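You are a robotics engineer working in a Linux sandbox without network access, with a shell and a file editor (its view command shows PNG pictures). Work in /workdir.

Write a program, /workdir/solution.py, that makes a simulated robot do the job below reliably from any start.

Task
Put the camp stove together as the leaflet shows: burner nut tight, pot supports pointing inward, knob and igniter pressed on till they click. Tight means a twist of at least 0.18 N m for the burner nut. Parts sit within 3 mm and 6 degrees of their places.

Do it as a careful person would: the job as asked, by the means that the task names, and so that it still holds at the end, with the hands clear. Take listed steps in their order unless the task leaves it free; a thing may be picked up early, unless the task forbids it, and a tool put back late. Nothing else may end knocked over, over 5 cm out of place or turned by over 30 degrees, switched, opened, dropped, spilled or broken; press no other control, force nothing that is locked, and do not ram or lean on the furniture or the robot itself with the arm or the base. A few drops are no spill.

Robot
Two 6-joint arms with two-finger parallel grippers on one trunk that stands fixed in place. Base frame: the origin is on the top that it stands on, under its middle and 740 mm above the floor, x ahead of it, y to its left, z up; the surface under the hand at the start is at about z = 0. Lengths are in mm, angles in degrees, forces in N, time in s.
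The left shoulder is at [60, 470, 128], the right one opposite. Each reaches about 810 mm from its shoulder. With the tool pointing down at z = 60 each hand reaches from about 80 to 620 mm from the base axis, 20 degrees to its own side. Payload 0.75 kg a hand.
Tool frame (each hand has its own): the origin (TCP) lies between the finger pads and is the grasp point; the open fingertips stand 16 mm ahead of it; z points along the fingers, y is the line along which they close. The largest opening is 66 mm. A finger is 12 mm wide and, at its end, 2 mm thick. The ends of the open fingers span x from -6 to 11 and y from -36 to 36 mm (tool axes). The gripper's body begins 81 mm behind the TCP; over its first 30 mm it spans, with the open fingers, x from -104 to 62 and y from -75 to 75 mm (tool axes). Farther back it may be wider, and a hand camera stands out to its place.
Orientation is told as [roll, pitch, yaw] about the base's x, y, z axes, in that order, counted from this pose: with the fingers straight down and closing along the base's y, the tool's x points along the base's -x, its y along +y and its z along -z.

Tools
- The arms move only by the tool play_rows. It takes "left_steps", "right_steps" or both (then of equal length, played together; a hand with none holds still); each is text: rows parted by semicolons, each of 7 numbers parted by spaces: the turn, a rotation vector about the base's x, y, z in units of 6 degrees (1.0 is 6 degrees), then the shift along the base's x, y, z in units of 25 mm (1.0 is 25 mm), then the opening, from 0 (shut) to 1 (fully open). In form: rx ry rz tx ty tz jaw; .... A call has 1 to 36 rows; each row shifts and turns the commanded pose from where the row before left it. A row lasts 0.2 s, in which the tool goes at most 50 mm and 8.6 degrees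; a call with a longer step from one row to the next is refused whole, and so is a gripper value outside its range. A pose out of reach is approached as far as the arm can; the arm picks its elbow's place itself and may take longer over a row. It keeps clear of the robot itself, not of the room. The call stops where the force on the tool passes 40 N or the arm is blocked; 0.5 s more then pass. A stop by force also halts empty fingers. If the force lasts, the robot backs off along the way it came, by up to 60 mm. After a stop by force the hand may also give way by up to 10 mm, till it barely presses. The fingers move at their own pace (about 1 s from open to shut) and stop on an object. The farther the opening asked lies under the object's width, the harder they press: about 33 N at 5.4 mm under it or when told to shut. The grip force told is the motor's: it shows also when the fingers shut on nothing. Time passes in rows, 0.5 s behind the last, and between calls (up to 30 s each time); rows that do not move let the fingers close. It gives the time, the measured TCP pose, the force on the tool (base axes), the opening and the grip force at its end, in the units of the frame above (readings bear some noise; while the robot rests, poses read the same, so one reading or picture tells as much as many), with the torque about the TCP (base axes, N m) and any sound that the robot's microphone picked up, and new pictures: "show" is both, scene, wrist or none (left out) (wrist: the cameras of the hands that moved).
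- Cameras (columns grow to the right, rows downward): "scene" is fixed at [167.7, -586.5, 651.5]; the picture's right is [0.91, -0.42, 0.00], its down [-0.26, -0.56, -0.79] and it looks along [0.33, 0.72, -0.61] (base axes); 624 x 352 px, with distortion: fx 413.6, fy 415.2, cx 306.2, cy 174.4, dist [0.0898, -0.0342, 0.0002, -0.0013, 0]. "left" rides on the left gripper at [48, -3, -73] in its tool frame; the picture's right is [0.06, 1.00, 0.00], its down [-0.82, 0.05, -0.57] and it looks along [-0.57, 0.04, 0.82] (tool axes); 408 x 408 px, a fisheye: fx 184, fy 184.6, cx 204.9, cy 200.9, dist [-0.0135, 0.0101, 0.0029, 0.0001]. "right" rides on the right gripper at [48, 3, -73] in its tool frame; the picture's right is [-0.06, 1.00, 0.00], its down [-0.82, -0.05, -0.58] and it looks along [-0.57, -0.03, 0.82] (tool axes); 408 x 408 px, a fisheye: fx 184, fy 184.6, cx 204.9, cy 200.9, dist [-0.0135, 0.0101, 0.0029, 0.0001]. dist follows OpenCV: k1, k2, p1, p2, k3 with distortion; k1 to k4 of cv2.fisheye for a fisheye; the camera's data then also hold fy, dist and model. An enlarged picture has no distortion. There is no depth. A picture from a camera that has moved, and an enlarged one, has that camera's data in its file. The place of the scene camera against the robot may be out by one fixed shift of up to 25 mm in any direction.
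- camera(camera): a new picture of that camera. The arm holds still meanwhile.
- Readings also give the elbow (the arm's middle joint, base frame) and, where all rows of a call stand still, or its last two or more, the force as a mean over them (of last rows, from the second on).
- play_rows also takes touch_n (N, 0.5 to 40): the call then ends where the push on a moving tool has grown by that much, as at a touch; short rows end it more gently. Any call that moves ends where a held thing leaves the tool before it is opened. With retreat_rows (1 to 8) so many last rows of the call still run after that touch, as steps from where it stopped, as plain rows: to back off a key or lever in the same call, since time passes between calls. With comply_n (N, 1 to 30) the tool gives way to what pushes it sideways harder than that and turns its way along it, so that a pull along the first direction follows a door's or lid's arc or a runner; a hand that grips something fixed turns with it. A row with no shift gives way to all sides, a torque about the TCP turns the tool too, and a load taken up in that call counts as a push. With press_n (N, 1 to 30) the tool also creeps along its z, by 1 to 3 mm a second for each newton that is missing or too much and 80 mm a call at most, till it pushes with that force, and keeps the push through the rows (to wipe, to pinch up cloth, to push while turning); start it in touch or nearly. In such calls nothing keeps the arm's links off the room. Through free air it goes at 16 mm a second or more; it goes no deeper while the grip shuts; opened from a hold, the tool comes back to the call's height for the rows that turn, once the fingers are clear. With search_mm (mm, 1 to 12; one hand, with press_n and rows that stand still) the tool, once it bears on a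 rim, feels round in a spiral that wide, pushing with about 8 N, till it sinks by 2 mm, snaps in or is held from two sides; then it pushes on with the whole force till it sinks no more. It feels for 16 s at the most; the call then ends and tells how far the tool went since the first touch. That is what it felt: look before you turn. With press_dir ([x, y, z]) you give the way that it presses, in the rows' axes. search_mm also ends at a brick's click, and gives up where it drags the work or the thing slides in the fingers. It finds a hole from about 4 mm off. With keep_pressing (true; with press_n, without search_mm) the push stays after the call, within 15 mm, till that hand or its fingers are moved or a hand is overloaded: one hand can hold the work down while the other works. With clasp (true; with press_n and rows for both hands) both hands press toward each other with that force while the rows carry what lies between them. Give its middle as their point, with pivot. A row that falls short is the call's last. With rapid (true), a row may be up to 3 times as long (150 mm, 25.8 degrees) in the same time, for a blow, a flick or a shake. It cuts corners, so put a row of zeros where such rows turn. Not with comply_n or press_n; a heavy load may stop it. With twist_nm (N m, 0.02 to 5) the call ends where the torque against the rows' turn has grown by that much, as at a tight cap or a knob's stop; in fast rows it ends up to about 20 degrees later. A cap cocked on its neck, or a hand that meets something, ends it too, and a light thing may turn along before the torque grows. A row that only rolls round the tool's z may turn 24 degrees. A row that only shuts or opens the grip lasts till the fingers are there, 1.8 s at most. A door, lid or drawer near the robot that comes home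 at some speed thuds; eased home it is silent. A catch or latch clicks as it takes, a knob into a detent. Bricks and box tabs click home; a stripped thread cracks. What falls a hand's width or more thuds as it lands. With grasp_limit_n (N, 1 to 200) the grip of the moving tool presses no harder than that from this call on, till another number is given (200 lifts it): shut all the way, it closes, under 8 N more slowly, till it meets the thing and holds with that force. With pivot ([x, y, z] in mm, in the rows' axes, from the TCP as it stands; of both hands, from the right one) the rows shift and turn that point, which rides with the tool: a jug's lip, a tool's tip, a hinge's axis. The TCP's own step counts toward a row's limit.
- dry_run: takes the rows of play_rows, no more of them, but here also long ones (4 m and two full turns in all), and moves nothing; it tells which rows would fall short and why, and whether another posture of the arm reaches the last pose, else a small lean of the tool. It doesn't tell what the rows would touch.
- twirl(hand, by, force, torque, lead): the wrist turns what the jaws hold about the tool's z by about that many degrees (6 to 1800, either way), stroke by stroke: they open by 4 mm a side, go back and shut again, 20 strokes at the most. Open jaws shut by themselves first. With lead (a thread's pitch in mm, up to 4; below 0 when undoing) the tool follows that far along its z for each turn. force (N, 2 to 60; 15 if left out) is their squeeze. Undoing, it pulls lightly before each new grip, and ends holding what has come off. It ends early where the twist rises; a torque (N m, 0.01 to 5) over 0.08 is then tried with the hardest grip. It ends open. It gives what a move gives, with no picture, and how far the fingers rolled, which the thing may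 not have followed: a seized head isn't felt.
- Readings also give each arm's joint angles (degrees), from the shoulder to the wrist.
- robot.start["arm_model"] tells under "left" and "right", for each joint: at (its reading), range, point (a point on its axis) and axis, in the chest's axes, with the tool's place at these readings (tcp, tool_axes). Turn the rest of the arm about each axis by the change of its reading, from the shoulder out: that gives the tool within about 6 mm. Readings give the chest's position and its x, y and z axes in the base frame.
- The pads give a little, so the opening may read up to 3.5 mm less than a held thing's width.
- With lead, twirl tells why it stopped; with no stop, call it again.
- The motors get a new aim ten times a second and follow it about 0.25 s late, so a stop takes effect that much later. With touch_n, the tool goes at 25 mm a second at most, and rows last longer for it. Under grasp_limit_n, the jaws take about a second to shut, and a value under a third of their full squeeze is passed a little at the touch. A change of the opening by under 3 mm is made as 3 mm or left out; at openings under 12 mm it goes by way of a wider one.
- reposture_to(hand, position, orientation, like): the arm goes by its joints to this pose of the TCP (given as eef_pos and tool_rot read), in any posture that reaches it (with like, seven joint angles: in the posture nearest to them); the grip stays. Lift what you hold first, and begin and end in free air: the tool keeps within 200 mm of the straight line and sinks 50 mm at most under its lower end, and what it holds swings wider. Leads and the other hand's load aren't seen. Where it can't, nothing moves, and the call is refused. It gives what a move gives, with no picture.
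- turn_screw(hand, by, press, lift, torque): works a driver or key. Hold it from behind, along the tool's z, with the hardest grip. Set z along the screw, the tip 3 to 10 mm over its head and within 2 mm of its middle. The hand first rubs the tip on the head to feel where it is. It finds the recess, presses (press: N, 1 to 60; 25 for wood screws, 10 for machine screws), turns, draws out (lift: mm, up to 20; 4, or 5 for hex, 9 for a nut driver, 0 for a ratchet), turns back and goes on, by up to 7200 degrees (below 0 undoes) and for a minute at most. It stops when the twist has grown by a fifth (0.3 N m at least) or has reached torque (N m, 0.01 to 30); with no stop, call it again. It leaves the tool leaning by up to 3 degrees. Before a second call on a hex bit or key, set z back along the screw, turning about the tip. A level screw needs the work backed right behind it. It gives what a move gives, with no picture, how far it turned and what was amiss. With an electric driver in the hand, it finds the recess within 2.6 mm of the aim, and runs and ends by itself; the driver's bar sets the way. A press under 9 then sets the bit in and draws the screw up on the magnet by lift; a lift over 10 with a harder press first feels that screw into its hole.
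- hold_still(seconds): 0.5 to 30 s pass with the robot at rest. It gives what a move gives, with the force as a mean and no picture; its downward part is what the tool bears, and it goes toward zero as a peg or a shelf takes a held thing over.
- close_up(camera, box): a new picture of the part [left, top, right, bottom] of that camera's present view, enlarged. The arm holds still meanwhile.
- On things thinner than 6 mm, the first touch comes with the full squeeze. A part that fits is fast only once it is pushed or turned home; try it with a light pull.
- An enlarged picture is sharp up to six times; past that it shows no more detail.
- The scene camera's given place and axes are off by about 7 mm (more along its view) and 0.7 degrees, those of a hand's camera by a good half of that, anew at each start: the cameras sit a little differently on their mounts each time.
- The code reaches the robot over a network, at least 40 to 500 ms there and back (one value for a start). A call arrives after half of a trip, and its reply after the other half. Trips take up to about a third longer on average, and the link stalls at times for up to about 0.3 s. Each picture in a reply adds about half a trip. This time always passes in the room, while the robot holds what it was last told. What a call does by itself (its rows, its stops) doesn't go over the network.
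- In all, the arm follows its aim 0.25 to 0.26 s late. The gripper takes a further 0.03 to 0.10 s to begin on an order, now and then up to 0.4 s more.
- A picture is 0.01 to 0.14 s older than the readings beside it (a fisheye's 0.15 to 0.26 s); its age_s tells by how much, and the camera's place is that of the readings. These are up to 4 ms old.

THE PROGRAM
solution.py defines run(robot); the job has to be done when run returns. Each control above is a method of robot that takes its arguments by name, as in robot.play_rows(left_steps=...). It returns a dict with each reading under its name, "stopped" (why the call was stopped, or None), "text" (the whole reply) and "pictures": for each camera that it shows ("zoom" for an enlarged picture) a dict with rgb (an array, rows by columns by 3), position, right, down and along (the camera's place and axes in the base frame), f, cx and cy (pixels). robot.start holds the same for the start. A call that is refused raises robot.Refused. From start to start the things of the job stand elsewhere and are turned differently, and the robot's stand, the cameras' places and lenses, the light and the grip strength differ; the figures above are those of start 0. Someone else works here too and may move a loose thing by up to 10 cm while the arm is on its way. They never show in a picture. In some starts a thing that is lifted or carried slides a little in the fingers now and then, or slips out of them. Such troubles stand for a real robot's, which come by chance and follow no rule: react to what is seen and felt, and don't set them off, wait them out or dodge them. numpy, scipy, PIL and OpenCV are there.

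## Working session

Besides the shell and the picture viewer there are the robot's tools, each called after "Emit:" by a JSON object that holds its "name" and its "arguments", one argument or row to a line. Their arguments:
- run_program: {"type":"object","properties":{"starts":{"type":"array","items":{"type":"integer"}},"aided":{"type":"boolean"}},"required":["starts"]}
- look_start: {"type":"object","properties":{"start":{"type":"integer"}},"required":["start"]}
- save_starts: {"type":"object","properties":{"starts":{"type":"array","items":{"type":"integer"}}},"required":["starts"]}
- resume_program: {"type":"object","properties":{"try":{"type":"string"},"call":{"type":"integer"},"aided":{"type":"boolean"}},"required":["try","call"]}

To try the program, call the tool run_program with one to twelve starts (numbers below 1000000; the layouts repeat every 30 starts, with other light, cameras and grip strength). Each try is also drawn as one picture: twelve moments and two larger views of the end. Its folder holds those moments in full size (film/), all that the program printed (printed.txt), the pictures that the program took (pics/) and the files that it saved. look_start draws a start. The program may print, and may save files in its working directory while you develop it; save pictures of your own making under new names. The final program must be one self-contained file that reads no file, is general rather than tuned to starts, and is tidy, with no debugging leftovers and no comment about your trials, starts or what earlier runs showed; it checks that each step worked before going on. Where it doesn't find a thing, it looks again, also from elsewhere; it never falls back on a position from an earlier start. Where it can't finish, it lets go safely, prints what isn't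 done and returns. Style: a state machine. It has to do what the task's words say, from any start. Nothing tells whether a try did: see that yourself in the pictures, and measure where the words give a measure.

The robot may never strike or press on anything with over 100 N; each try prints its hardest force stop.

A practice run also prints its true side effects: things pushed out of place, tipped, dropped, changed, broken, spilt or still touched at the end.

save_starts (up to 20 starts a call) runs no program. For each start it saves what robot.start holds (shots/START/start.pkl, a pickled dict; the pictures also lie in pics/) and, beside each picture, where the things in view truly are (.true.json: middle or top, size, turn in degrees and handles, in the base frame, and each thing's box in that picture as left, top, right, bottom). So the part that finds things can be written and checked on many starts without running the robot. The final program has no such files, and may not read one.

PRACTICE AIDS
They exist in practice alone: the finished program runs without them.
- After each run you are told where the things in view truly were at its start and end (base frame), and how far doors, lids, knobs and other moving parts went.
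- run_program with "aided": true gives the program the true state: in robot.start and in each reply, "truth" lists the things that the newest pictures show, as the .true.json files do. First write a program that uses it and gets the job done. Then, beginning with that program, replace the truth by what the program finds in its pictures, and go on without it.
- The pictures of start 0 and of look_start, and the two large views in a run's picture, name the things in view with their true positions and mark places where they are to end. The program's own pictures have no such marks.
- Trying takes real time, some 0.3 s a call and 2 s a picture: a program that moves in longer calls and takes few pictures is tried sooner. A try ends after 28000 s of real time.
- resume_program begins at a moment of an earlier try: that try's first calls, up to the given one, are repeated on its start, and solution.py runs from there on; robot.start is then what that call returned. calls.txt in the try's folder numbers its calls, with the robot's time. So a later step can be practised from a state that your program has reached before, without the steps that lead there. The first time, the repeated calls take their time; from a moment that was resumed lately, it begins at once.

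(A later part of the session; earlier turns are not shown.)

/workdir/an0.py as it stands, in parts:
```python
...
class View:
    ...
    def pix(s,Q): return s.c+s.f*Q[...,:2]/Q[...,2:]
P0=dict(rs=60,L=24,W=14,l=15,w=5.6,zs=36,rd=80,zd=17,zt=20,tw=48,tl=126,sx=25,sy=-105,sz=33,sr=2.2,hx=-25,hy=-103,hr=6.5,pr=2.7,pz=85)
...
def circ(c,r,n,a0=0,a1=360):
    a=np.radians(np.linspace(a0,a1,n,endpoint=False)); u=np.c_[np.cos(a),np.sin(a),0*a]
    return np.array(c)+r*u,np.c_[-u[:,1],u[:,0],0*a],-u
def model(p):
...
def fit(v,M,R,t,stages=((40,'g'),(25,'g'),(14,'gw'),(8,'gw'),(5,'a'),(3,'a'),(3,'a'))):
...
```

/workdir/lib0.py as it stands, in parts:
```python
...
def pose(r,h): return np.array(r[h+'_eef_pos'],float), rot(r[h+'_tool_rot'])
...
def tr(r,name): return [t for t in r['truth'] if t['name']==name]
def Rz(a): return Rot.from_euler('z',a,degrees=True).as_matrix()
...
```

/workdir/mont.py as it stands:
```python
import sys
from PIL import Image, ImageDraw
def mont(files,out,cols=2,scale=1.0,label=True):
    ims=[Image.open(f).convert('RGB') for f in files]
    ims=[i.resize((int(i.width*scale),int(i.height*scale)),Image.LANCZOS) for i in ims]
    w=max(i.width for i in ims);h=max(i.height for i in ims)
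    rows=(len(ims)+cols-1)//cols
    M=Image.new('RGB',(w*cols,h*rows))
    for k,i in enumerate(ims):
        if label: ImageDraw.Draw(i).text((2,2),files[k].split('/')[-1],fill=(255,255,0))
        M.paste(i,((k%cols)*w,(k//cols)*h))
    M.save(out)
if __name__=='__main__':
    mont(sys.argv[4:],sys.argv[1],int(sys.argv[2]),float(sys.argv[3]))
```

View /workdir/t/a.png

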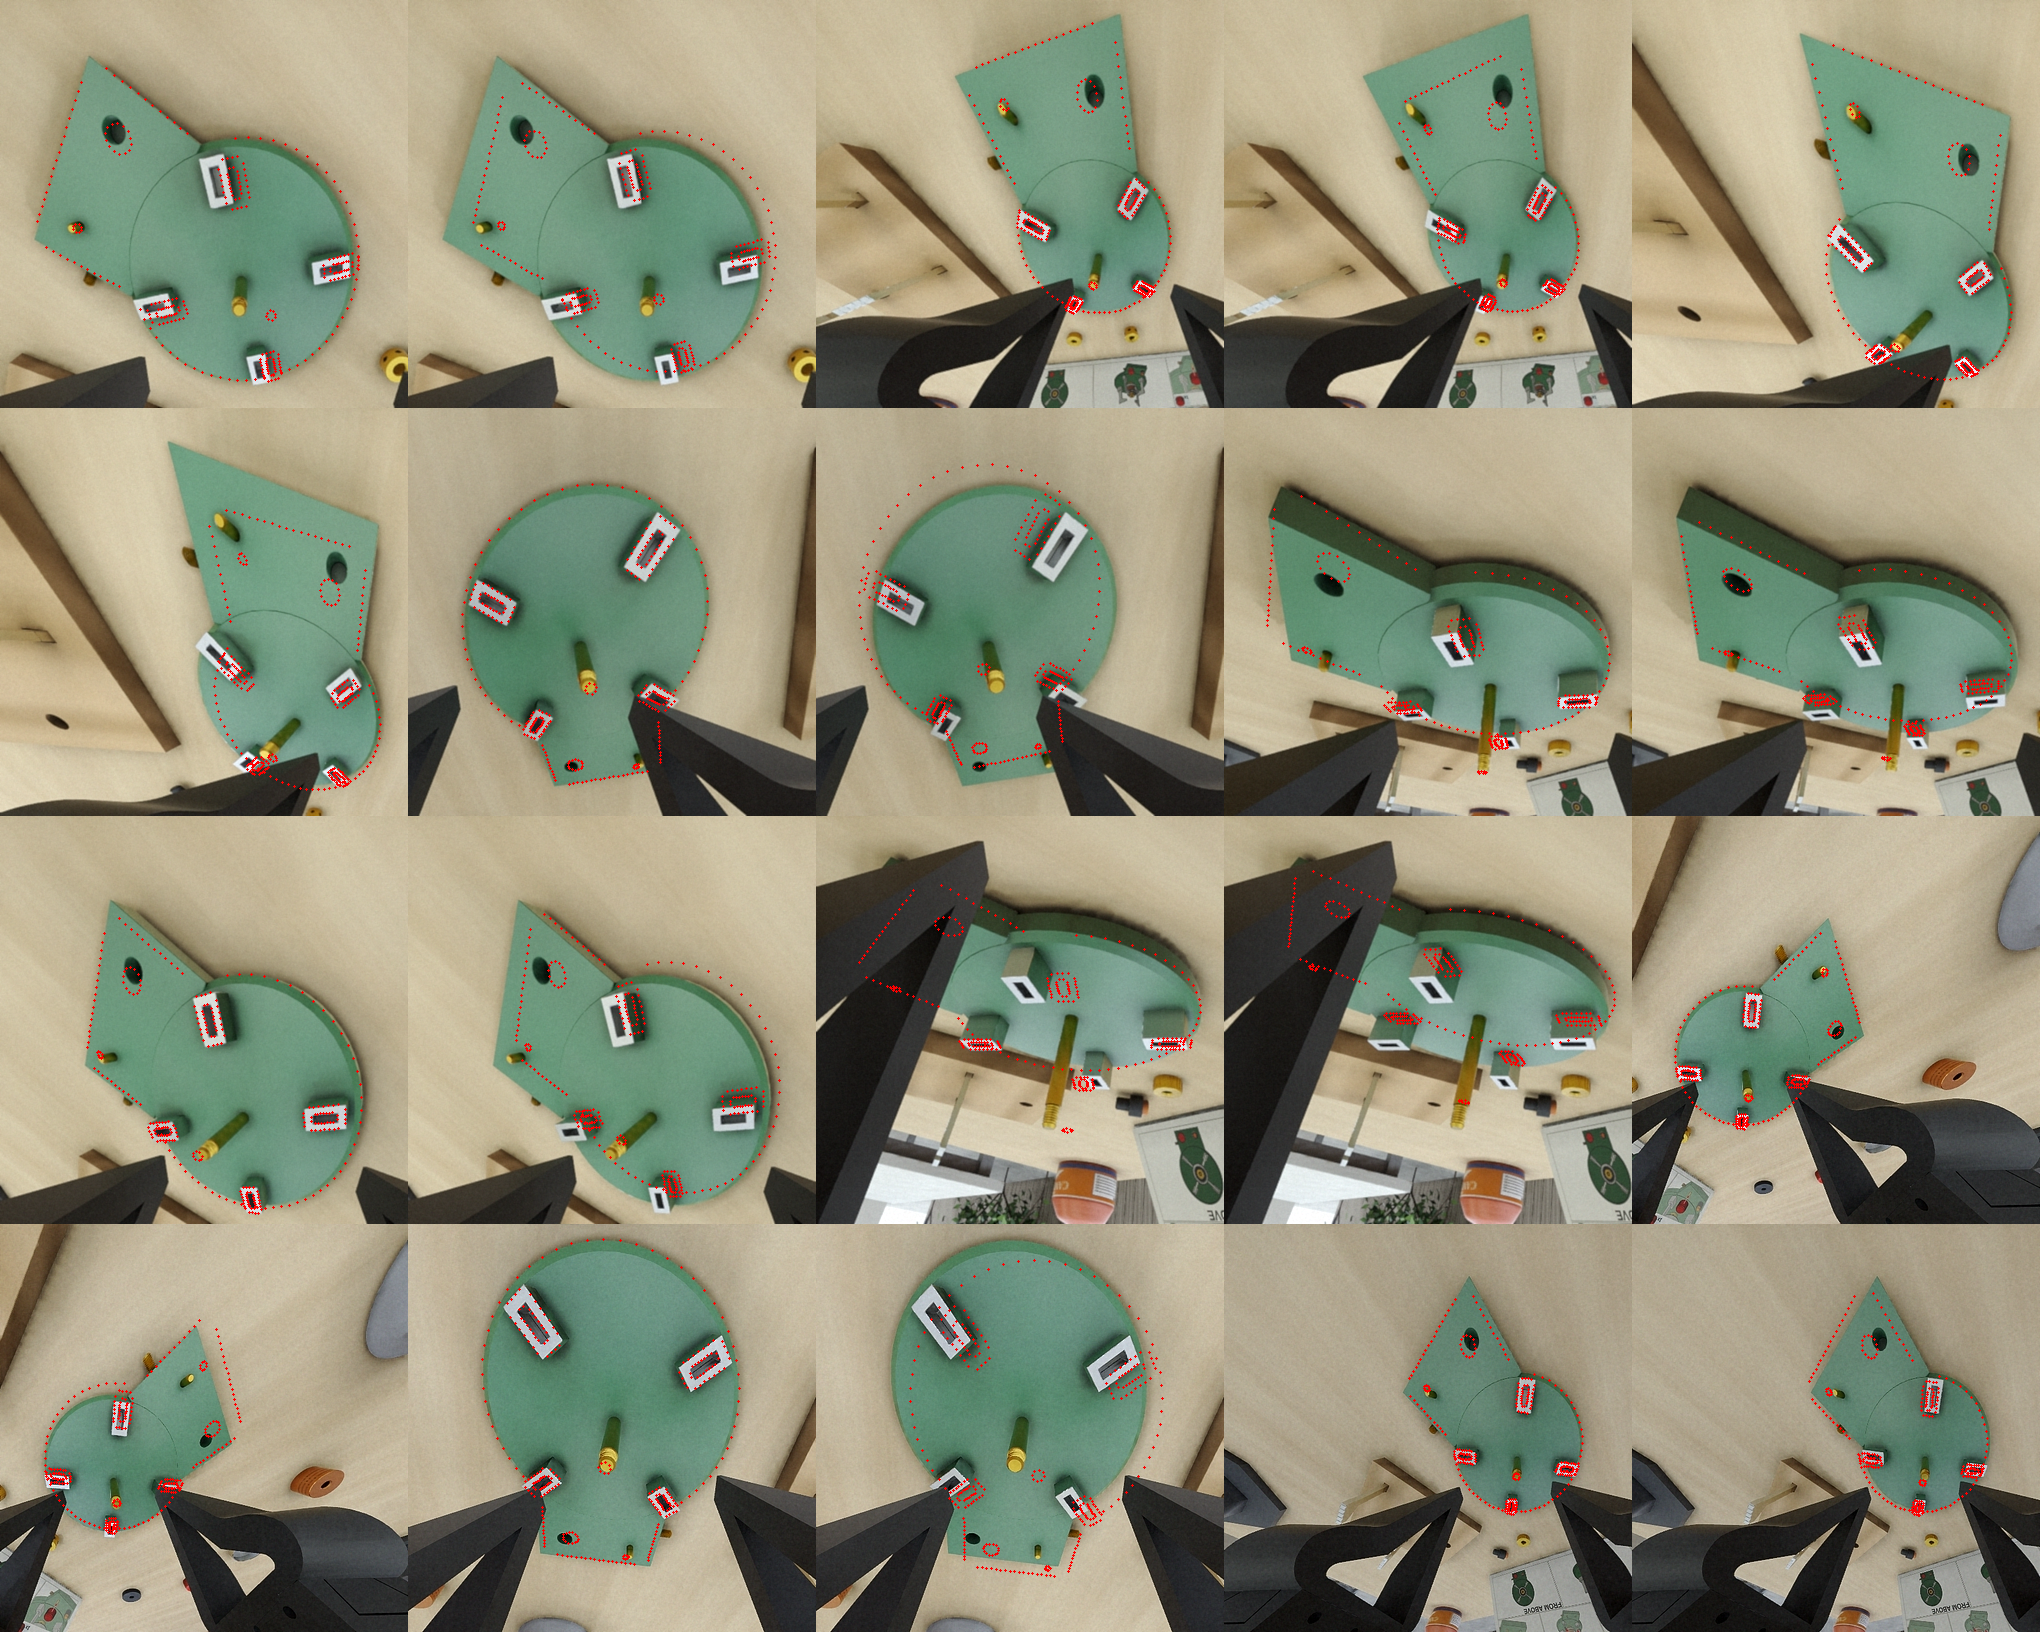

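```bash
cd /workdir; python3 mont.py t/a.png 6 0.8 $(for s in 1 2 3 4 5 7 8 10 12 13 14 6; do echo shots/$s/pics/000_left.png shots/$s/pics/000_right.png; done); python3 - <<'EOF'
import pickle,numpy as np
for s in range(15):
    st=pickle.load(open(f'/workdir/shots/{s}/start.pkl','rb'))
    o=[]
    for c in ('left','right'):
        p=st['pictures'][c]; m=np.median(p['rgb'][40:150,110:300].reshape(-1,3),0)
        o.append('%s g/r %.2f b/r %.2f f %.1f c %.1f %.1f'%(m,m[1]/m[0],m[2]/m[0],p['f'],p['cx'],p['cy']))
    print(s,*o,p['dist'])
EOF
```

```text
0 [214. 196. 160.] g/r 0.92 b/r 0.75 f 184.0 c 204.9 200.9 [210. 185. 152.] g/r 0.88 b/r 0.72 f 184.0 c 204.9 200.9 [-0.0135  0.0101  0.0029  0.0001]
1 [197. 175. 148.] g/r 0.89 b/r 0.75 f 184.0 c 204.9 200.9 [163. 151. 130.] g/r 0.93 b/r 0.80 f 184.0 c 204.9 200.9 [-0.0135  0.0101  0.0029  0.0001]
2 [207. 188. 154.] g/r 0.91 b/r 0.74 f 184.0 c 204.9 200.9 [174. 159. 130.] g/r 0.91 b/r 0.75 f 184.0 c 204.9 200.9 [-0.0135  0.0101  0.0029  0.0001]
3 [196. 178. 144.] g/r 0.91 b/r 0.73 f 184.0 c 204.9 200.9 [198. 172. 134.] g/r 0.87 b/r 0.68 f 184.0 c 204.9 200.9 [-0.0135  0.0101  0.0029  0.0001]
4 [181. 159. 125.] g/r 0.88 b/r 0.69 f 184.0 c 204.9 200.9 [204. 184. 146.] g/r 0.90 b/r 0.72 f 184.0 c 204.9 200.9 [-0.0135  0.0101  0.0029  0.0001]
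5 [199. 180. 153.] g/r 0.90 b/r 0.77 f 184.0 c 204.9 200.9 [187. 170. 142.] g/r 0.91 b/r 0.76 f 184.0 c 204.9 200.9 [-0.0135  0.0101  0.0029  0.0001]
6 [214. 188. 153.] g/r 0.88 b/r 0.71 f 184.0 c 204.9 200.9 [152. 138. 108.] g/r 0.91 b/r 0.71 f 184.0 c 204.9 200.9 [-0.0135  0.0101  0.0029  0.0001]
7 [171. 152. 125.] g/r 0.89 b/r 0.73 f 184.0 c 204.9 200.9 [178. 156. 129.] g/r 0.88 b/r 0.72 f 184.0 c 204.9 200.9 [-0.0135  0.0101  0.0029  0.0001]
8 [188. 172. 149.] g/r 0.91 b/r 0.79 f 184.0 c 204.9 200.9 [208. 186. 155.] g/r 0.89 b/r 0.75 f 184.0 c 204.9 200.9 [-0.0135  0.0101  0.0029  0.0001]
9 [212. 199. 169.] g/r 0.94 b/r 0.80 f 184.0 c 204.9 200.9 [193. 180. 155.] g/r 0.93 b/r 0.80 f 184.0 c 204.9 200.9 [-0.0135  0.0101  0.0029  0.0001]
10 [212. 186. 153.] g/r 0.88 b/r 0.72 f 184.0 c 204.9 200.9 [216. 193. 156.] g/r 0.89 b/r 0.72 f 184.0 c 204.9 200.9 [-0.0135  0.0101  0.0029  0.0001]
11 [125. 114.  95.] g/r 0.91 b/r 0.76 f 184.0 c 204.9 200.9 [193. 165. 137.] g/r 0.85 b/r 0.71 f 184.0 c 204.9 200.9 [-0.0135  0.0101  0.0029  0.0001]
12 [177. 159. 132.] g/r 0.90 b/r 0.75 f 184.0 c 204.9 200.9 [176. 161. 133.] g/r 0.91 b/r 0.76 f 184.0 c 204.9 200.9 [-0.0135  0.0101  0.0029  0.0001]
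13 [199. 188. 166.] g/r 0.94 b/r 0.83 f 184.0 c 204.9 200.9 [193. 181. 157.] g/r 0.94 b/r 0.81 f 184.0 c 204.9 200.9 [-0.0135  0.0101  0.0029  0.0001]
14 [183. 160. 129.] g/r 0.87 b/r 0.70 f 184.0 c 204.9 200.9 [169. 154. 129.] g/r 0.91 b/r 0.76 f 184.0 c 204.9 200.9 [-0.0135  0.0101  0.0029  0.0001]
```

View /workdir/t/a.png

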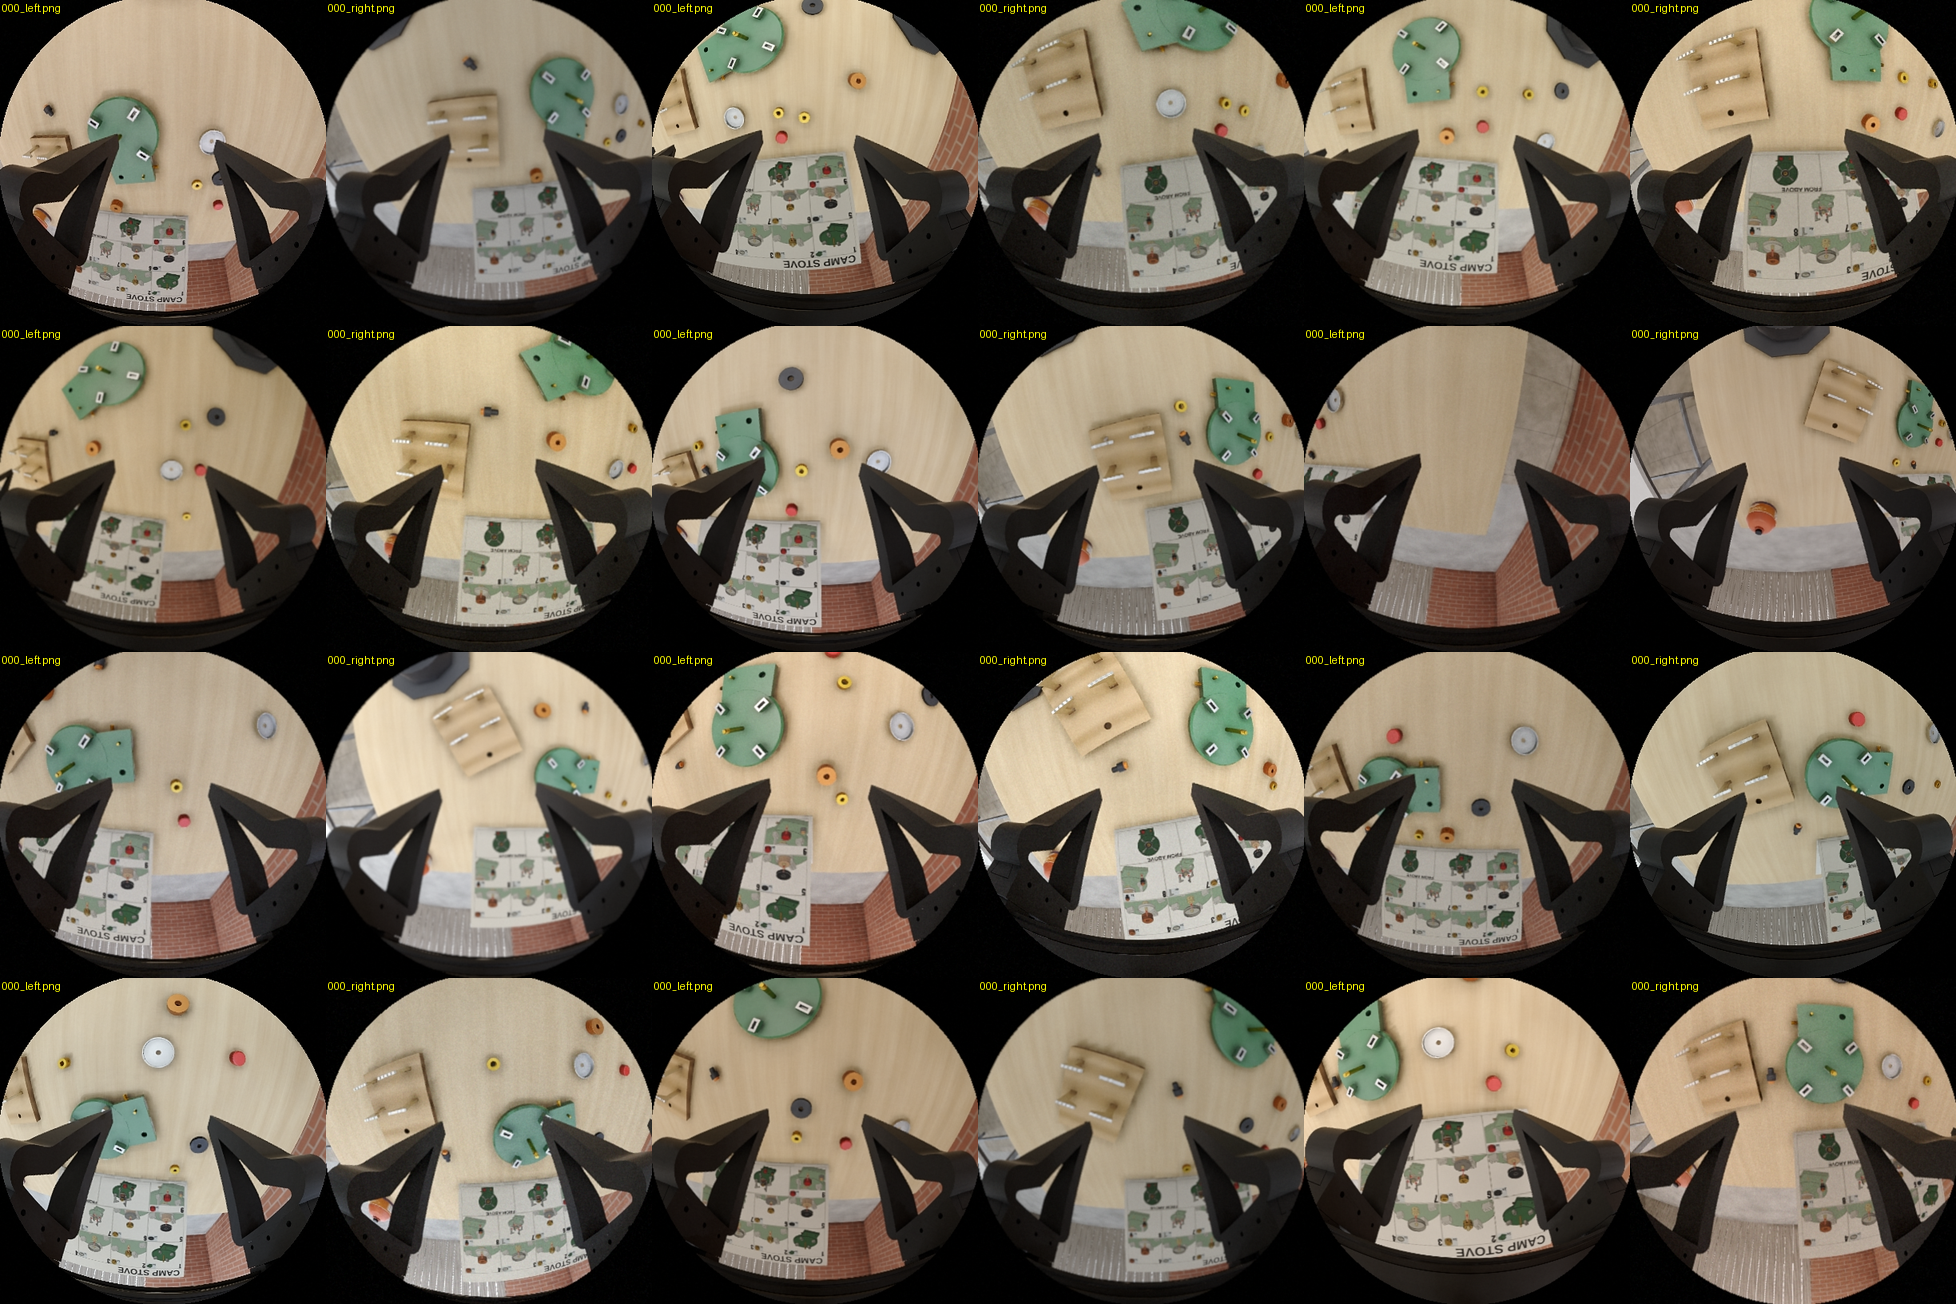

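```bash
cd /workdir; cat >> an0.py <<'EOF'
def coarse(v,p,R,t):
    im=cv2.GaussianBlur(v.rgb.astype(np.float32),(0,0),1.2)+4; r,g,b=im[...,0],im[...,1],im[...,2]
    tb=(g/r>.83)&(g/r<.97)&(b/r>.62)&(b/r<.87)&(r>90); ref=np.median(im[tb],0); n=im/ref*[200,180,150]
    r,g,b=n[...,0],n[...,1],n[...,2]
    white=np.clip((n.min(2)-140)/40,0,1)*np.clip((b/r-.82)/.1,0,1); green=np.clip((g/r-1.02)/.1,0,1); table=np.clip((1.0-g/r)/.06,0,1)*np.clip((.9-b/r)/.06,0,1)
    W=np.array([Rz(45+90*k)@[p['rs']+x,y,p['zs']] for k in range(4) for x,y in((-9.5,-4.5),(-9.5,4.5),(0,-4.8),(0,4.8),(9.5,-4.5),(9.5,4.5),(-10,0),(10,0))])
    S=np.array([Rz(45+90*k)@[p['rs']+x,0,p['zs']] for k in range(4) for x in(-4,0,4)])
    G=np.r_[circ([0,0,20],75,20,-45,225)[0],[[x,y,20] for x,y in((-44,-80),(-44,-100),(-44,-121),(-20,-121),(0,-121),(20,-121),(44,-121),(44,-100),(44,-80))]]
    O=np.r_[circ([0,0,17],86,20,-45,225)[0],[[x,y,20] for x,y in((-54,-80),(-54,-100),(-54,-131),(-20,-131),(0,-131),(20,-131),(54,-131),(54,-100),(54,-80))]]
    gs=np.arange(-24,25,2.); D=np.stack(np.meshgrid(gs,gs,[-10,-5,0,5,10]),-1).reshape(-1,3)
    best=(-1e9,)
    for a in (-6,-3,0,3,6):
        sc=0
        for P,m,w in((W,white,1),(S,white,-1),(G,green,.6),(O,green,-.6)):
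            u=np.rint(v.pix((P@Rz(a).T+D[:,None])@R.T+t)).astype(int); ins=(u>=0).all(-1)&(u<408).all(-1); u=np.clip(u,0,407)
            sc=sc+w*(m[u[...,1],u[...,0]]*ins).sum(1)
        i=sc.argmax()
        if sc[i]>best[0]: best=(sc[i],R@Rz(a),t+R@D[i])
    return best
EOF
cat > an1.py <<'EOF'
from an0 import *
D=[]
for run in ('004_start9','004_start11','004_start6'):
    L=pickle.load(open(f'runs/{run}/log.pkl','rb'))
    b=tr(L['start'],'camp stove base')[0]; Rb=Rz(b['yaw']); pb=np.array(b['centre'])*[1,1,0]+Rb@[0,23,0]
    for e in L['log']:
        if e['kind']=='zoom' and e['tag']=='base':
            v=View(e['pic']); D.append(dict(run=run,e=e,v=v,R=v.R.T@Rb,t=v.R.T@(pb-v.p),Rb=Rb,pb=pb))
p=dict(P0); p.update(hx=-28,hy=-103,tw=49,sx=26,sy=-102); M=model(p)
for d in D:
    s,d['R'],d['t']=coarse(d['v'],p,d['R'],d['t'])
keys=[k for k in p if k not in('rd','zt')]
for it in range(4):
    M=model(p)
    for d in D:
        d['R'],d['t'],d['m']=fit(d['v'],M,d['R'],d['t'],((10,'gw'),(6,'gw'),(6,'a'),(5,'a')) if it<2 else ((4,'a'),(3,'a')))
    G=[d for d in D if (abs(d['m'][3])<0.8).sum()>130]
    print(len(G),len(D),np.median([np.median(abs(d['m'][3])) for d in G]))
    dM=[]
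    for k in keys:
        q=dict(p); q[k]+=0.01; dM.append((model(q)[1]-M[1])/0.01)
    for _ in range(1):
        H=np.eye(len(keys))*1e-2; g=np.zeros(len(keys))
        for d in G:
            ok,X,n,e=d['m']; v=d['v']; R,t=d['R'],d['t']; P=M[1][ok]
            f=lambda P,R,t:((v.pix(P@R.T+t)-X[ok])*n[ok]).sum(1)
            e=f(P,R,t); w=1/(1+(e/(1.5 if it<2 else .5))**2)
            Jp=np.array([(f(P+1e-3*m[ok],R,t)-e)/1e-3 for m in dM]).T
            Jc=np.array([(f(P,R@Rot.from_rotvec(1e-5*a).as_matrix(),t)-e)/1e-5 for a in np.eye(3)]+[(f(P,R,t+1e-3*a)-e)/1e-3 for a in np.eye(3)]).T
            Jp=Jp-Jc@np.linalg.solve(Jc.T@(w[:,None]*Jc),Jc.T@(w[:,None]*Jp))
            H+=Jp.T@(w[:,None]*Jp); g+=Jp.T@(w*e)
        dx=-np.linalg.solve(H,g)*1.3
        for k,x in zip(keys,dx): p[k]+=x
    print({k:round(float(x),2) for k,x in p.items()})
for d in D: d['good']=(abs(d['m'][3])<0.8).sum(); d['v']=None
pickle.dump((p,D),open('t/basefit.pkl','wb'))
EOF
time python3 an1.py
```

```text
109 114 0.312677525040619
{'rs': 60.46, 'L': 24.01, 'W': 14.04, 'l': 14.72, 'w': 5.68, 'zs': 38.5, 'rd': 80.0, 'zd': 17.41, 'zt': 20.0, 'tw': 52.26, 'tl': 126.37, 'sx': 27.4, 'sy': -103.44, 'sz': 34.76, 'sr': 1.65, 'hx': -30.46, 'hy': -104.74, 'hr': 5.58, 'pr': 2.98, 'pz': 83.75}
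110 114 0.18894028377405986
{'rs': 60.28, 'L': 23.98, 'W': 14.01, 'l': 14.77, 'w': 5.66, 'zs': 38.54, 'rd': 80.0, 'zd': 17.02, 'zt': 20.0, 'tw': 52.14, 'tl': 126.42, 'sx': 28.24, 'sy': -104.54, 'sz': 33.25, 'sr': 1.94, 'hx': -30.16, 'hy': -104.59, 'hr': 6.07, 'pr': 3.14, 'pz': 83.9}
108 114 0.15383886368655886
{'rs': 60.17, 'L': 23.93, 'W': 13.98, 'l': 14.73, 'w': 5.65, 'zs': 38.57, 'rd': 80.0, 'zd': 16.52, 'zt': 20.0, 'tw': 52.07, 'tl': 126.23, 'sx': 28.05, 'sy': -104.25, 'sz': 33.44, 'sr': 2.05, 'hx': -30.08, 'hy': -104.43, 'hr': 6.08, 'pr': 3.07, 'pz': 84.18}
108 114 0.14072656181048976
{'rs': 60.11, 'L': 23.91, 'W': 13.97, 'l': 14.72, 'w': 5.64, 'zs': 38.58, 'rd': 80.0, 'zd': 16.29, 'zt': 20.0, 'tw': 52.04, 'tl': 126.17, 'sx': 28.04, 'sy': -104.18, 'sz': 33.47, 'sr': 2.04, 'hx': -30.04, 'hy': -104.36, 'hr': 6.09, 'pr': 3.05, 'pz': 84.27}
real	0m29.870s
user	0m28.908s
sys	0m1.019s
```

```bash
cd /workdir; cat > an2.py <<'EOF'
from an0 import *
p,D=pickle.load(open('t/basefit.pkl','rb'))
last=None
for d in D:
    if d['good']<120: continue
    e=d['e']; h=e['h']; v=View(e['pic'])
    Rc=d['Rb']@d['R'].T; pc=d['pb']+[0,0,.6]-Rc@d['t']
    pt,Rt=pose(e['r'],h); Rm=Rt.T@v.R; pm=Rt.T@(v.p-pt)
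    Rtt=Rc@Rm.T; ptt=pc-Rtt@pm
    q=np.delete(e['r'][h+'_joint angles'],2); az=q[0]*(1 if h=='right' else -1)
    if last!=(d['run'],h): print(d['run'],h); last=(d['run'],h)
    if d['run']=='004_start6': continue
    print(np.round(q).astype(int),'arm frame dp',(Rz(-az)@(ptt-pt)).round(1),'drot',(Rz(-az)@np.degrees(Rot.from_matrix(Rtt@Rt.T).as_rotvec())).round(1), 'lag',(Rz(-az)@(pt-e['cp'])).round(1))
EOF
python3 an2.py
```

```text
004_start9 left
[ 61  49  14   1 118   4] arm frame dp [-3.7 -1.1 -7.5] drot [2.7 0.6 3.9] lag [-14.4   8.6  -0.9]
[61 39 46  1 96  4] arm frame dp [-1.8  0.1 -6.2] drot [3.2 0.6 2.7] lag [-14.7   8.5 -12.7]
[61 39 55  1 88  4] arm frame dp [-1.8  0.4 -6.1] drot [3.2 0.5 2.3] lag [-15.4   8.5  -9.5]
[61 38 54  0 89 49] arm frame dp [ 0.3  0.1 -6.2] drot [3.1 0.6 2.3] lag [-16.9   9.3 -11.8]
[61 38 54 -1 90 94] arm frame dp [ 2.1  1.1 -5.4] drot [3.3 0.7 2.4] lag [-15.7   9.4  -6.1]
[ 62  38  53  -1  91 144] arm frame dp [ 2.5  3.5 -5.2] drot [3.1 0.7 2.4] lag [-16.2   8.8  -0.6]
[62 24 76  0 81 74] arm frame dp [ 1.3  1.9 -6.4] drot [2.9 0.4 1.9] lag [-14.6   7.6  -6.8]
[ 61  38  52   1  91 -41] arm frame dp [-3.   1.7 -6.5] drot [3.2 0.4 2.4] lag [-15.4   6.    0.7]
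[ 61  39  50   1  93 -86] arm frame dp [-3.   3.9 -6.3] drot [3.2 0.3 2.5] lag [-15.1   8.2   1.7]
[  61   40   50    0   93 -136] arm frame dp [-1.   5.2 -6.3] drot [3.1 0.4 2.5] lag [-14.2   8.7   0.5]
[ 61  26  73   1  84 -66] arm frame dp [-3.4  4.  -6.4] drot [3.3 0.4 1.9] lag [-12.2   7.7  -8. ]
[61 12 97  1 53  3] arm frame dp [ 0.5 -0.6 -7. ] drot [1.8 0.9 1.3] lag [-14.9   9.4  -6.4]
[ 62  -3 123  -1  21   5] arm frame dp [ 2.3 -4.1 -7. ] drot [0.4 0.9 0.1] lag [-13.3   7.2  -4.3]
[ 61  56  16   1 122   4] arm frame dp [ -6.4  -1.6 -10.2] drot [3.8 1.5 3.4] lag [-26.3   6.1  -1.8]
[ 73  34  60 -20  86  16] arm frame dp [-0.1  1.5 -3.5] drot [ 3.2 -0.7  2.3] lag [-24.7   2.9 -12.5]
[49 31 62 22 84 -8] arm frame dp [-2.9 -2.  -9.3] drot [2.9 1.9 1.7] lag [-23.1  13.7  -1.5]
[ 57  48  18   9 124   5] arm frame dp [-4.3 -1.9 -8.7] drot [3.4 1.4 3.5] lag [-10.8  22.1 -37.3]
[ 56   2 118  12  48 -10] arm frame dp [-1.9 -0.4 -7.6] drot [2.  1.4 0.6] lag [-13.6  19.5 -36.7]
[ 56   2 118  12  48 -10] arm frame dp [-1.9 -0.5 -7.8] drot [1.9 1.4 0.7] lag [-13.8  19.5 -36.6]
004_start9 right
[ 61  42  27   1 111   1] arm frame dp [-5.8 -1.7  4.2] drot [2.1 1.4 1.1] lag [-1.1  0.6 -0.7]
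[61 38 48  1 96  1] arm frame dp [-4.8 -0.5  4.7] drot [2.3 1.2 0.7] lag [ -0.   -0.6 -11.9]
[61 37 58  1 86  1] arm frame dp [-4.1  0.2  4.6] drot [2.3 1.2 0.4] lag [ -3.5  -1.  -12.8]
[ 61  37  56   1  89 -44] arm frame dp [-7.6 -0.7  4.6] drot [2.4 1.5 0.5] lag [ -3.3  -1.2 -10.1]
[ 61  37  55   0  90 -89] arm frame dp [-9.3 -3.4  4.6] drot [2.3 1.8 0.6] lag [-3.4 -0.2 -3.3]
[  61   37   54    0   90 -139] arm frame dp [-8.3 -7.   4.6] drot [2.1 2.1 0.5] lag [-3.2 -1.2 -2.2]
[ 61  24  76   1  83 -69] arm frame dp [-8.4 -1.1  4.5] drot [2.3 1.8 0.3] lag [-2.2  0.5 -9.9]
[61 35 58  0 87 46] arm frame dp [-1.1 -1.5  4.7] drot [1.8 1.3 0.6] lag [-4.2 -1.8 -1.8]
[61 36 57  0 88 91] arm frame dp [-0.2 -5.2  4.5] drot [1.7 1.6 0.5] lag [-2.3 -0.5 -2.3]
[ 61  36  56  -1  89 141] arm frame dp [-2.4 -8.3  4.3] drot [1.6 2.1 0.5] lag [-2.4 -0.8 -1.9]
[61 23 77  0 81 71] arm frame dp [-0.5 -3.2  3.7] drot [1.8 1.2 0.3] lag [-1.5 -0.1 -9.3]
[61 11 98  0 52  1] arm frame dp [-3.3 -0.   2. ] drot [1.7 1.5 0.1] lag [-1.8  0.8 -9.3]
[ 61  -4 124   0  21   1] arm frame dp [-2.  -1.  -0.4] drot [ 1.3  1.6 -0.1] lag [-0.9  0.3 -5.7]
[ 61  57  15   1 124   1] arm frame dp [-6.  -1.2  5.3] drot [2.4 1.3 1. ] lag [-9.2 -1.  -5.2]
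[ 48  33  62  21  86 -12] arm frame dp [-3.2 -0.4  7. ] drot [2.3 1.1 1.2] lag [ -9.4  -5.  -16.6]
[ 73  32  62 -20  86  12] arm frame dp [-5.4 -0.4  1.4] drot [ 2.   1.4 -0.3] lag [-11.9   3.5  -5.3]
[ 65  48  19  -6 125   1] arm frame dp [-6.  -1.2  4.1] drot [2.4 1.4 0.8] lag [  1.5  11.3 -38.7]
[ 67   3 118 -10  48  14] arm frame dp [-2.6 -0.5  5.1] drot [ 2.1  2.9 -0.3] lag [ -0.3  12.3 -41.8]
[ 67   3 118 -10  48  14] arm frame dp [-2.5 -0.5  5.3] drot [ 2.1  3.  -0.3] lag [ -0.4  12.4 -41.8]
004_start11 left
[59 38 48  1 96  2] arm frame dp [  0.3 -10.1  -9.5] drot [ 0.4 -2.7 -1.5] lag [-17.1   6.5  -8.9]
[59 38 56  1 87  2] arm frame dp [ 3.8 -9.8 -4. ] drot [ 0.3 -3.7 -1.6] lag [-14.8   6.3  -3. ]
[59 38 55  0 88 47] arm frame dp [  3.4 -10.6  -4. ] drot [ 0.7 -3.7 -1.5] lag [-15.3   6.7  -7.7]
[60 38 54 -1 89 92] arm frame dp [  3.6 -11.3  -3.8] drot [ 1.2 -3.7 -1.6] lag [-15.1   6.4  -4.9]
[ 60  38  53  -1  90 142] arm frame dp [  4.6 -11.3  -4.1] drot [ 1.3 -3.3 -1.6] lag [-15.5   7.    1. ]
[60 24 76  0 81 72] arm frame dp [  3.5 -10.5  -4. ] drot [ 0.8 -3.9 -1.6] lag [-13.8   5.4  -6.3]
[ 59  38  52   1  91 -43] arm frame dp [ 3.9 -9.6 -4.6] drot [ 0.3 -3.4 -1.5] lag [-13.9   6.1   0.5]
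[ 59  39  51   1  92 -88] arm frame dp [ 4.4 -9.9 -4.7] drot [ 0.5 -3.1 -1.5] lag [-14.2   7.2   0.9]
[  59   39   50    0   92 -138] arm frame dp [  4.9 -10.5  -4.8] drot [ 0.9 -3.  -1.6] lag [-13.6   7.3  -0.3]
[ 59  25  73   1  84 -69] arm frame dp [ 4.2 -9.8 -4.8] drot [ 0.5 -3.1 -1.6] lag [-12.3   6.6  -7.2]
[59 12 97  2 53  0] arm frame dp [  3.8 -10.2  -0.3] drot [ 0.8 -3.4 -1.7] lag [-13.3   7.3  -6.4]
[ 58  -3 123   6  22  -4] arm frame dp [  2.6 -11.5   4.8] drot [ 1.1 -3.4 -1.8] lag [-12.9   7.3  -2.6]
[ 71  33  63 -20  84  14] arm frame dp [  4.  -11.3  -7.4] drot [ 0.5 -2.1 -2.8] lag [-28.    0.3 -17.9]
[ 47  32  62  22  86 -11] arm frame dp [ 1.8 -8.4 -4.7] drot [ 0.5 -3.6 -0.3] lag [-23.1  14.   -2.2]
[ 52   2 118  13  48 -14] arm frame dp [ 2.1 -6.8 -1. ] drot [ 0.9 -3.3 -1.4] lag [-16.7  20.7 -40.3]
[ 52   2 118  13  48 -14] arm frame dp [ 2.  -7.  -1.2] drot [ 1.  -3.3 -1.4] lag [-16.6  20.7 -40.1]
004_start11 right
[ 59  48  14   1 118   2] arm frame dp [ 5.6 11.5  8.6] drot [ 1.  -4.9  0.9] lag [-12.9  -6.2   7.5]
[59 39 47  1 97  2] arm frame dp [ 1.9 11.7 -1.6] drot [ 1.  -3.3  0.6] lag [-16.5  -6.3 -13.2]
[59 38 55  1 88  2] arm frame dp [ 2.3 11.8 -1. ] drot [ 1.  -3.4  0.5] lag [-14.9  -6.   -5.8]
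[ 59  38  53   1  90 -43] arm frame dp [ 2.3  8.6 -1.5] drot [ 0.9 -3.3  0.5] lag [-16.2  -5.   -5.2]
[ 59  39  51   1  92 -88] arm frame dp [ 4.6  6.2 -1.9] drot [ 0.8 -3.5  0.5] lag [-16.3  -6.    2.3]
[  60   39   50    0   93 -138] arm frame dp [ 8.3  6.6 -1.7] drot [ 0.9 -3.5  0.6] lag [-15.7  -6.3   2.3]
[ 59  25  74   1  84 -69] arm frame dp [ 3.2  7.3 -1.6] drot [ 0.8 -3.3  0.4] lag [-14.   -5.5  -4.8]
[59 36 55  0 88 46] arm frame dp [ 4.5 14.1 -0.7] drot [ 1.  -3.4  0.6] lag [-15.4  -6.7   2.1]
[60 37 54 -1 89 92] arm frame dp [ 8.1 13.9 -0.4] drot [ 0.9 -3.3  0.7] lag [-15.7  -6.9   2.2]
[ 60  38  53  -1  90 142] arm frame dp [10.8 11.6 -0.9] drot [ 1.  -3.2  0.7] lag [-15.3  -6.1   2.1]
[60 24 75  0 82 73] arm frame dp [ 6.2 14.5 -1.2] drot [ 1.1 -3.5  0.5] lag [-13.3  -5.1  -5.7]
[59 12 97  2 53  0] arm frame dp [ 2.5 11.1  1.4] drot [ 0.6 -3.1  0.2] lag [-13.8  -5.7  -4.9]
[ 58  -4 123   5  22  -4] arm frame dp [1.5 9.3 4.2] drot [ 0.2 -3.1 -0.2] lag [-14.   -6.1  -1.1]
[ 59  57  14   1 124   2] arm frame dp [ 8.  11.6 14.7] drot [ 1.2 -6.3  0.8] lag [-23.9  -6.   -5.9]
[ 47  33  61  22  86 -11] arm frame dp [ 0.9  8.6 -0.2] drot [ 0.9 -3.2 -0.7] lag [-24.3 -13.5 -14.1]
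[ 72  31  63 -20  84  14] arm frame dp [ 4.4 13.2 -2.9] drot [ 1.  -2.7  1.5] lag [-27.    1.2  -1. ]
[ 65   2 118  -9  47  14] arm frame dp [ 2.6 13.6  0.2] drot [ 1.1 -2.8  0.7] lag [-16.4   8.3 -35.8]
[ 65   2 118  -9  47  14] arm frame dp [ 2.8 13.6  0.2] drot [ 1.1 -2.7  0.7] lag [-16.6   8.3 -35.8]
004_start6 left
004_start6 right
```

```bash
cd /workdir; cat > kin0.py <<'EOF'
import numpy as np
from scipy.spatial.transform import Rotation as Rot
def rx(a): c,s=np.cos(np.radians(a)),np.sin(np.radians(a)); return np.array([[1,0,0],[0,c,-s],[0,s,c]])
def ry(a): c,s=np.cos(np.radians(a)),np.sin(np.radians(a)); return np.array([[c,0,s],[0,1,0],[-s,0,c]])
def rz(a): c,s=np.cos(np.radians(a)),np.sin(np.radians(a)); return np.array([[c,-s,0],[s,c,0],[0,0,1]])
def fk(q,sg,full=False):
    # sg=+1 left, -1 right
    R=rz(-sg*q[0]); p=np.array([60,470*sg,128.]); P=[p,p]; A=[R[:,2]*-sg,R[:,1]]
    R=R@ry(q[1]); p=p+R@[60,0,300]; P.append(p); A.append(R[:,1])
    R=R@ry(q[2]); p=p+R@[0,0,300]*0+ (R@ry(-0))@[0,0,300]; P+= [p,p]; A.append(R[:,2]*-sg)
    R=R@rz(-sg*q[3]); A.append(R[:,1]); R=R@ry(q[4]); A.append(R[:,2]*-sg); R=R@rz(-sg*q[5]); P.append(p)
    t=p+R@[0,0,200]
    return (t,R,np.array(P),np.array(A)) if full else (t,R)
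EOF
cat > an3.py <<'EOF'
from an0 import *
from kin0 import *
p,D=pickle.load(open('t/basefit.pkl','rb'))
E=[]
for d in D:
    e=d['e'];h=e['h'];pt,Rt=pose(e['r'],h);q=np.delete(e['r'][h+'_joint angles'],2)
    t,R=fk(q,1 if h=='left' else -1); E.append(np.r_[R.T@(pt-t),np.degrees(Rot.from_matrix(R.T@Rt).as_rotvec())])
E=np.array(E);print(E.mean(0),E.std(0))
G={}
for d in D:
    if d['good']<130: continue
    e=d['e']; h=e['h']; v=View(e['pic']); sg=1 if h=='left' else -1
    Rc=d['Rb']@d['R'].T; pc=d['pb']+[0,0,.6]-Rc@d['t']
    pt,Rt=pose(e['r'],h); Rm=Rt.T@v.R; pm=Rt.T@(v.p-pt); q=np.delete(e['r'][h+'_joint angles'],2)
    t,R,P,A=fk(q,sg,True)
    ms=[(0.8,(P[1]+P[2])/2,1),(0.6,(P[2]+P[3])/2,2),(0.9,P[3]+R@[-10,0,105],5)]
    tau=np.array([sum(np.cross(c-P[j],[0,0,-9.81e-3*m])@A[j] for m,c,k in ms if k>=j) for j in range(6)])
    G.setdefault((d['run'],h),[]).append(dict(q=q,sg=sg,Rc=Rc,pc=pc,Rm=Rm,pm=pm,tau=tau,pt=pt,Rt=Rt,t=t,R=R,tgt=d['pb']+[0,0,30]))
def pred(o,x):
    dq=x[:6]+np.r_[0,x[12:17]]*o['tau']+np.r_[0,0,0,x[17:20]]*np.tanh(o['tau']/0.03)
    t,R=fk(o['q']+dq,o['sg']); t=t+o['pt']-o['t']; R=R@o['R'].T@o['Rt']
    return t+R@(o['pm']+x[6:9]),R@o['Rm']@Rot.from_rotvec(np.radians(x[9:12])).as_matrix()
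sig=np.r_[[1.2]*6,[3]*3,[.4]*3,.3,.3,1,1,1,.5,.5,.5]
for k,O in G.items():
    def err(x):
        r=[]
        for o in O:
            pc,Rc=pred(o,x); Q=o['Rc'].T@(o['tgt']-o['pc'])
            r.append(np.r_[pc+Rc@Q-o['tgt'],np.degrees(Rot.from_matrix(Rc@o['Rc'].T).as_rotvec())])
        return np.array(r)
    x=least_squares(lambda x:np.r_[(err(x)/[.5,.5,.5,.2,.2,.2]).ravel(),x/sig],np.zeros(20),loss='soft_l1').x
    e=err(x); print(k,'off',x[:6],'mount',x[6:12],'\n    flex',x[12:17],'play',x[17:],'rms',np.sqrt((e**2).mean(0)),'max',abs(e).max(0))
EOF
python3 an3.py
```

```text
[ 0.18  0.02 -0.54 -0.   -0.04 -0.01] [0.33 0.34 0.3  0.04 0.05 0.06]
('004_start9', 'left') off [ 0.9   0.68  1.03 -3.05  0.65  3.24] mount [ 1.94 -2.13  4.68  0.21  0.16 -0.03] 
    flex [-0.02 -0.45  0.14  0.59 -0.02] play [-0.16 -0.16 -0.02] rms [0.42 0.56 1.06 0.18 0.11 0.07] max [1.3  2.27 4.12 0.45 0.21 0.14]
('004_start9', 'right') off [-1.1   0.5  -0.61  1.71  2.43 -1.43] mount [-0.15  3.46 -0.61 -0.28  0.42  0.05] 
    flex [-0.04 -0.09  0.06  0.17 -0.  ] play [-0.06 -0.02 -0.07] rms [0.58 0.35 0.37 0.17 0.22 0.1 ] max [1.94 1.06 1.1  0.3  0.47 0.34]
('004_start11', 'left') off [ 1.45 -3.42  2.1  -0.79 -3.36 -0.09] mount [ 0.25  0.48  9.45 -0.23 -0.23 -0.16] 
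    flex [ 0.22 -0.02  2.05  0.44  0.02] play [-0.05  0.08  0.11] rms [0.89 1.43 1.63 0.46 0.24 0.05] max [2.22 4.45 5.11 1.01 0.48 0.11]
('004_start11', 'right') off [ 0.82 -0.56 -3.2   0.85 -4.33  0.15] mount [ 2.53  1.86  0.48 -0.33  0.07  0.05] 
    flex [-0.1   1.58 -0.55 -2.27 -0.07] play [ 0.41  0.42 -0.16] rms [0.69 1.28 3.55 0.69 0.22 0.14] max [ 1.15  3.18 13.27  1.94  0.64  0.44]
('004_start6', 'left') off [ 1.76  0.26  0.09 -3.53 -0.74 -1.85] mount [-0.16 -0.39 -4.04 -0.58  0.07  0.24] 
    flex [ 0.02 -0.15  0.19  0.42  0.01] play [ 0.03  0.05 -0.23] rms [0.61 0.45 0.32 0.18 0.17 0.13] max [1.93 1.2  0.76 0.46 0.49 0.29]
('004_start6', 'right') off [ 0.82 -0.44  0.7  -1.61 -0.93 -1.07] mount [-6.3   1.31 10.64 -0.18  0.42  0.07] 
    flex [ 0.01 -0.12  0.4   0.29 -0.02] play [-0.03 -0.03  0.01] rms [0.47 0.42 0.42 0.1  0.15 0.08] max [1.67 1.38 1.27 0.23 0.28 0.19]
```

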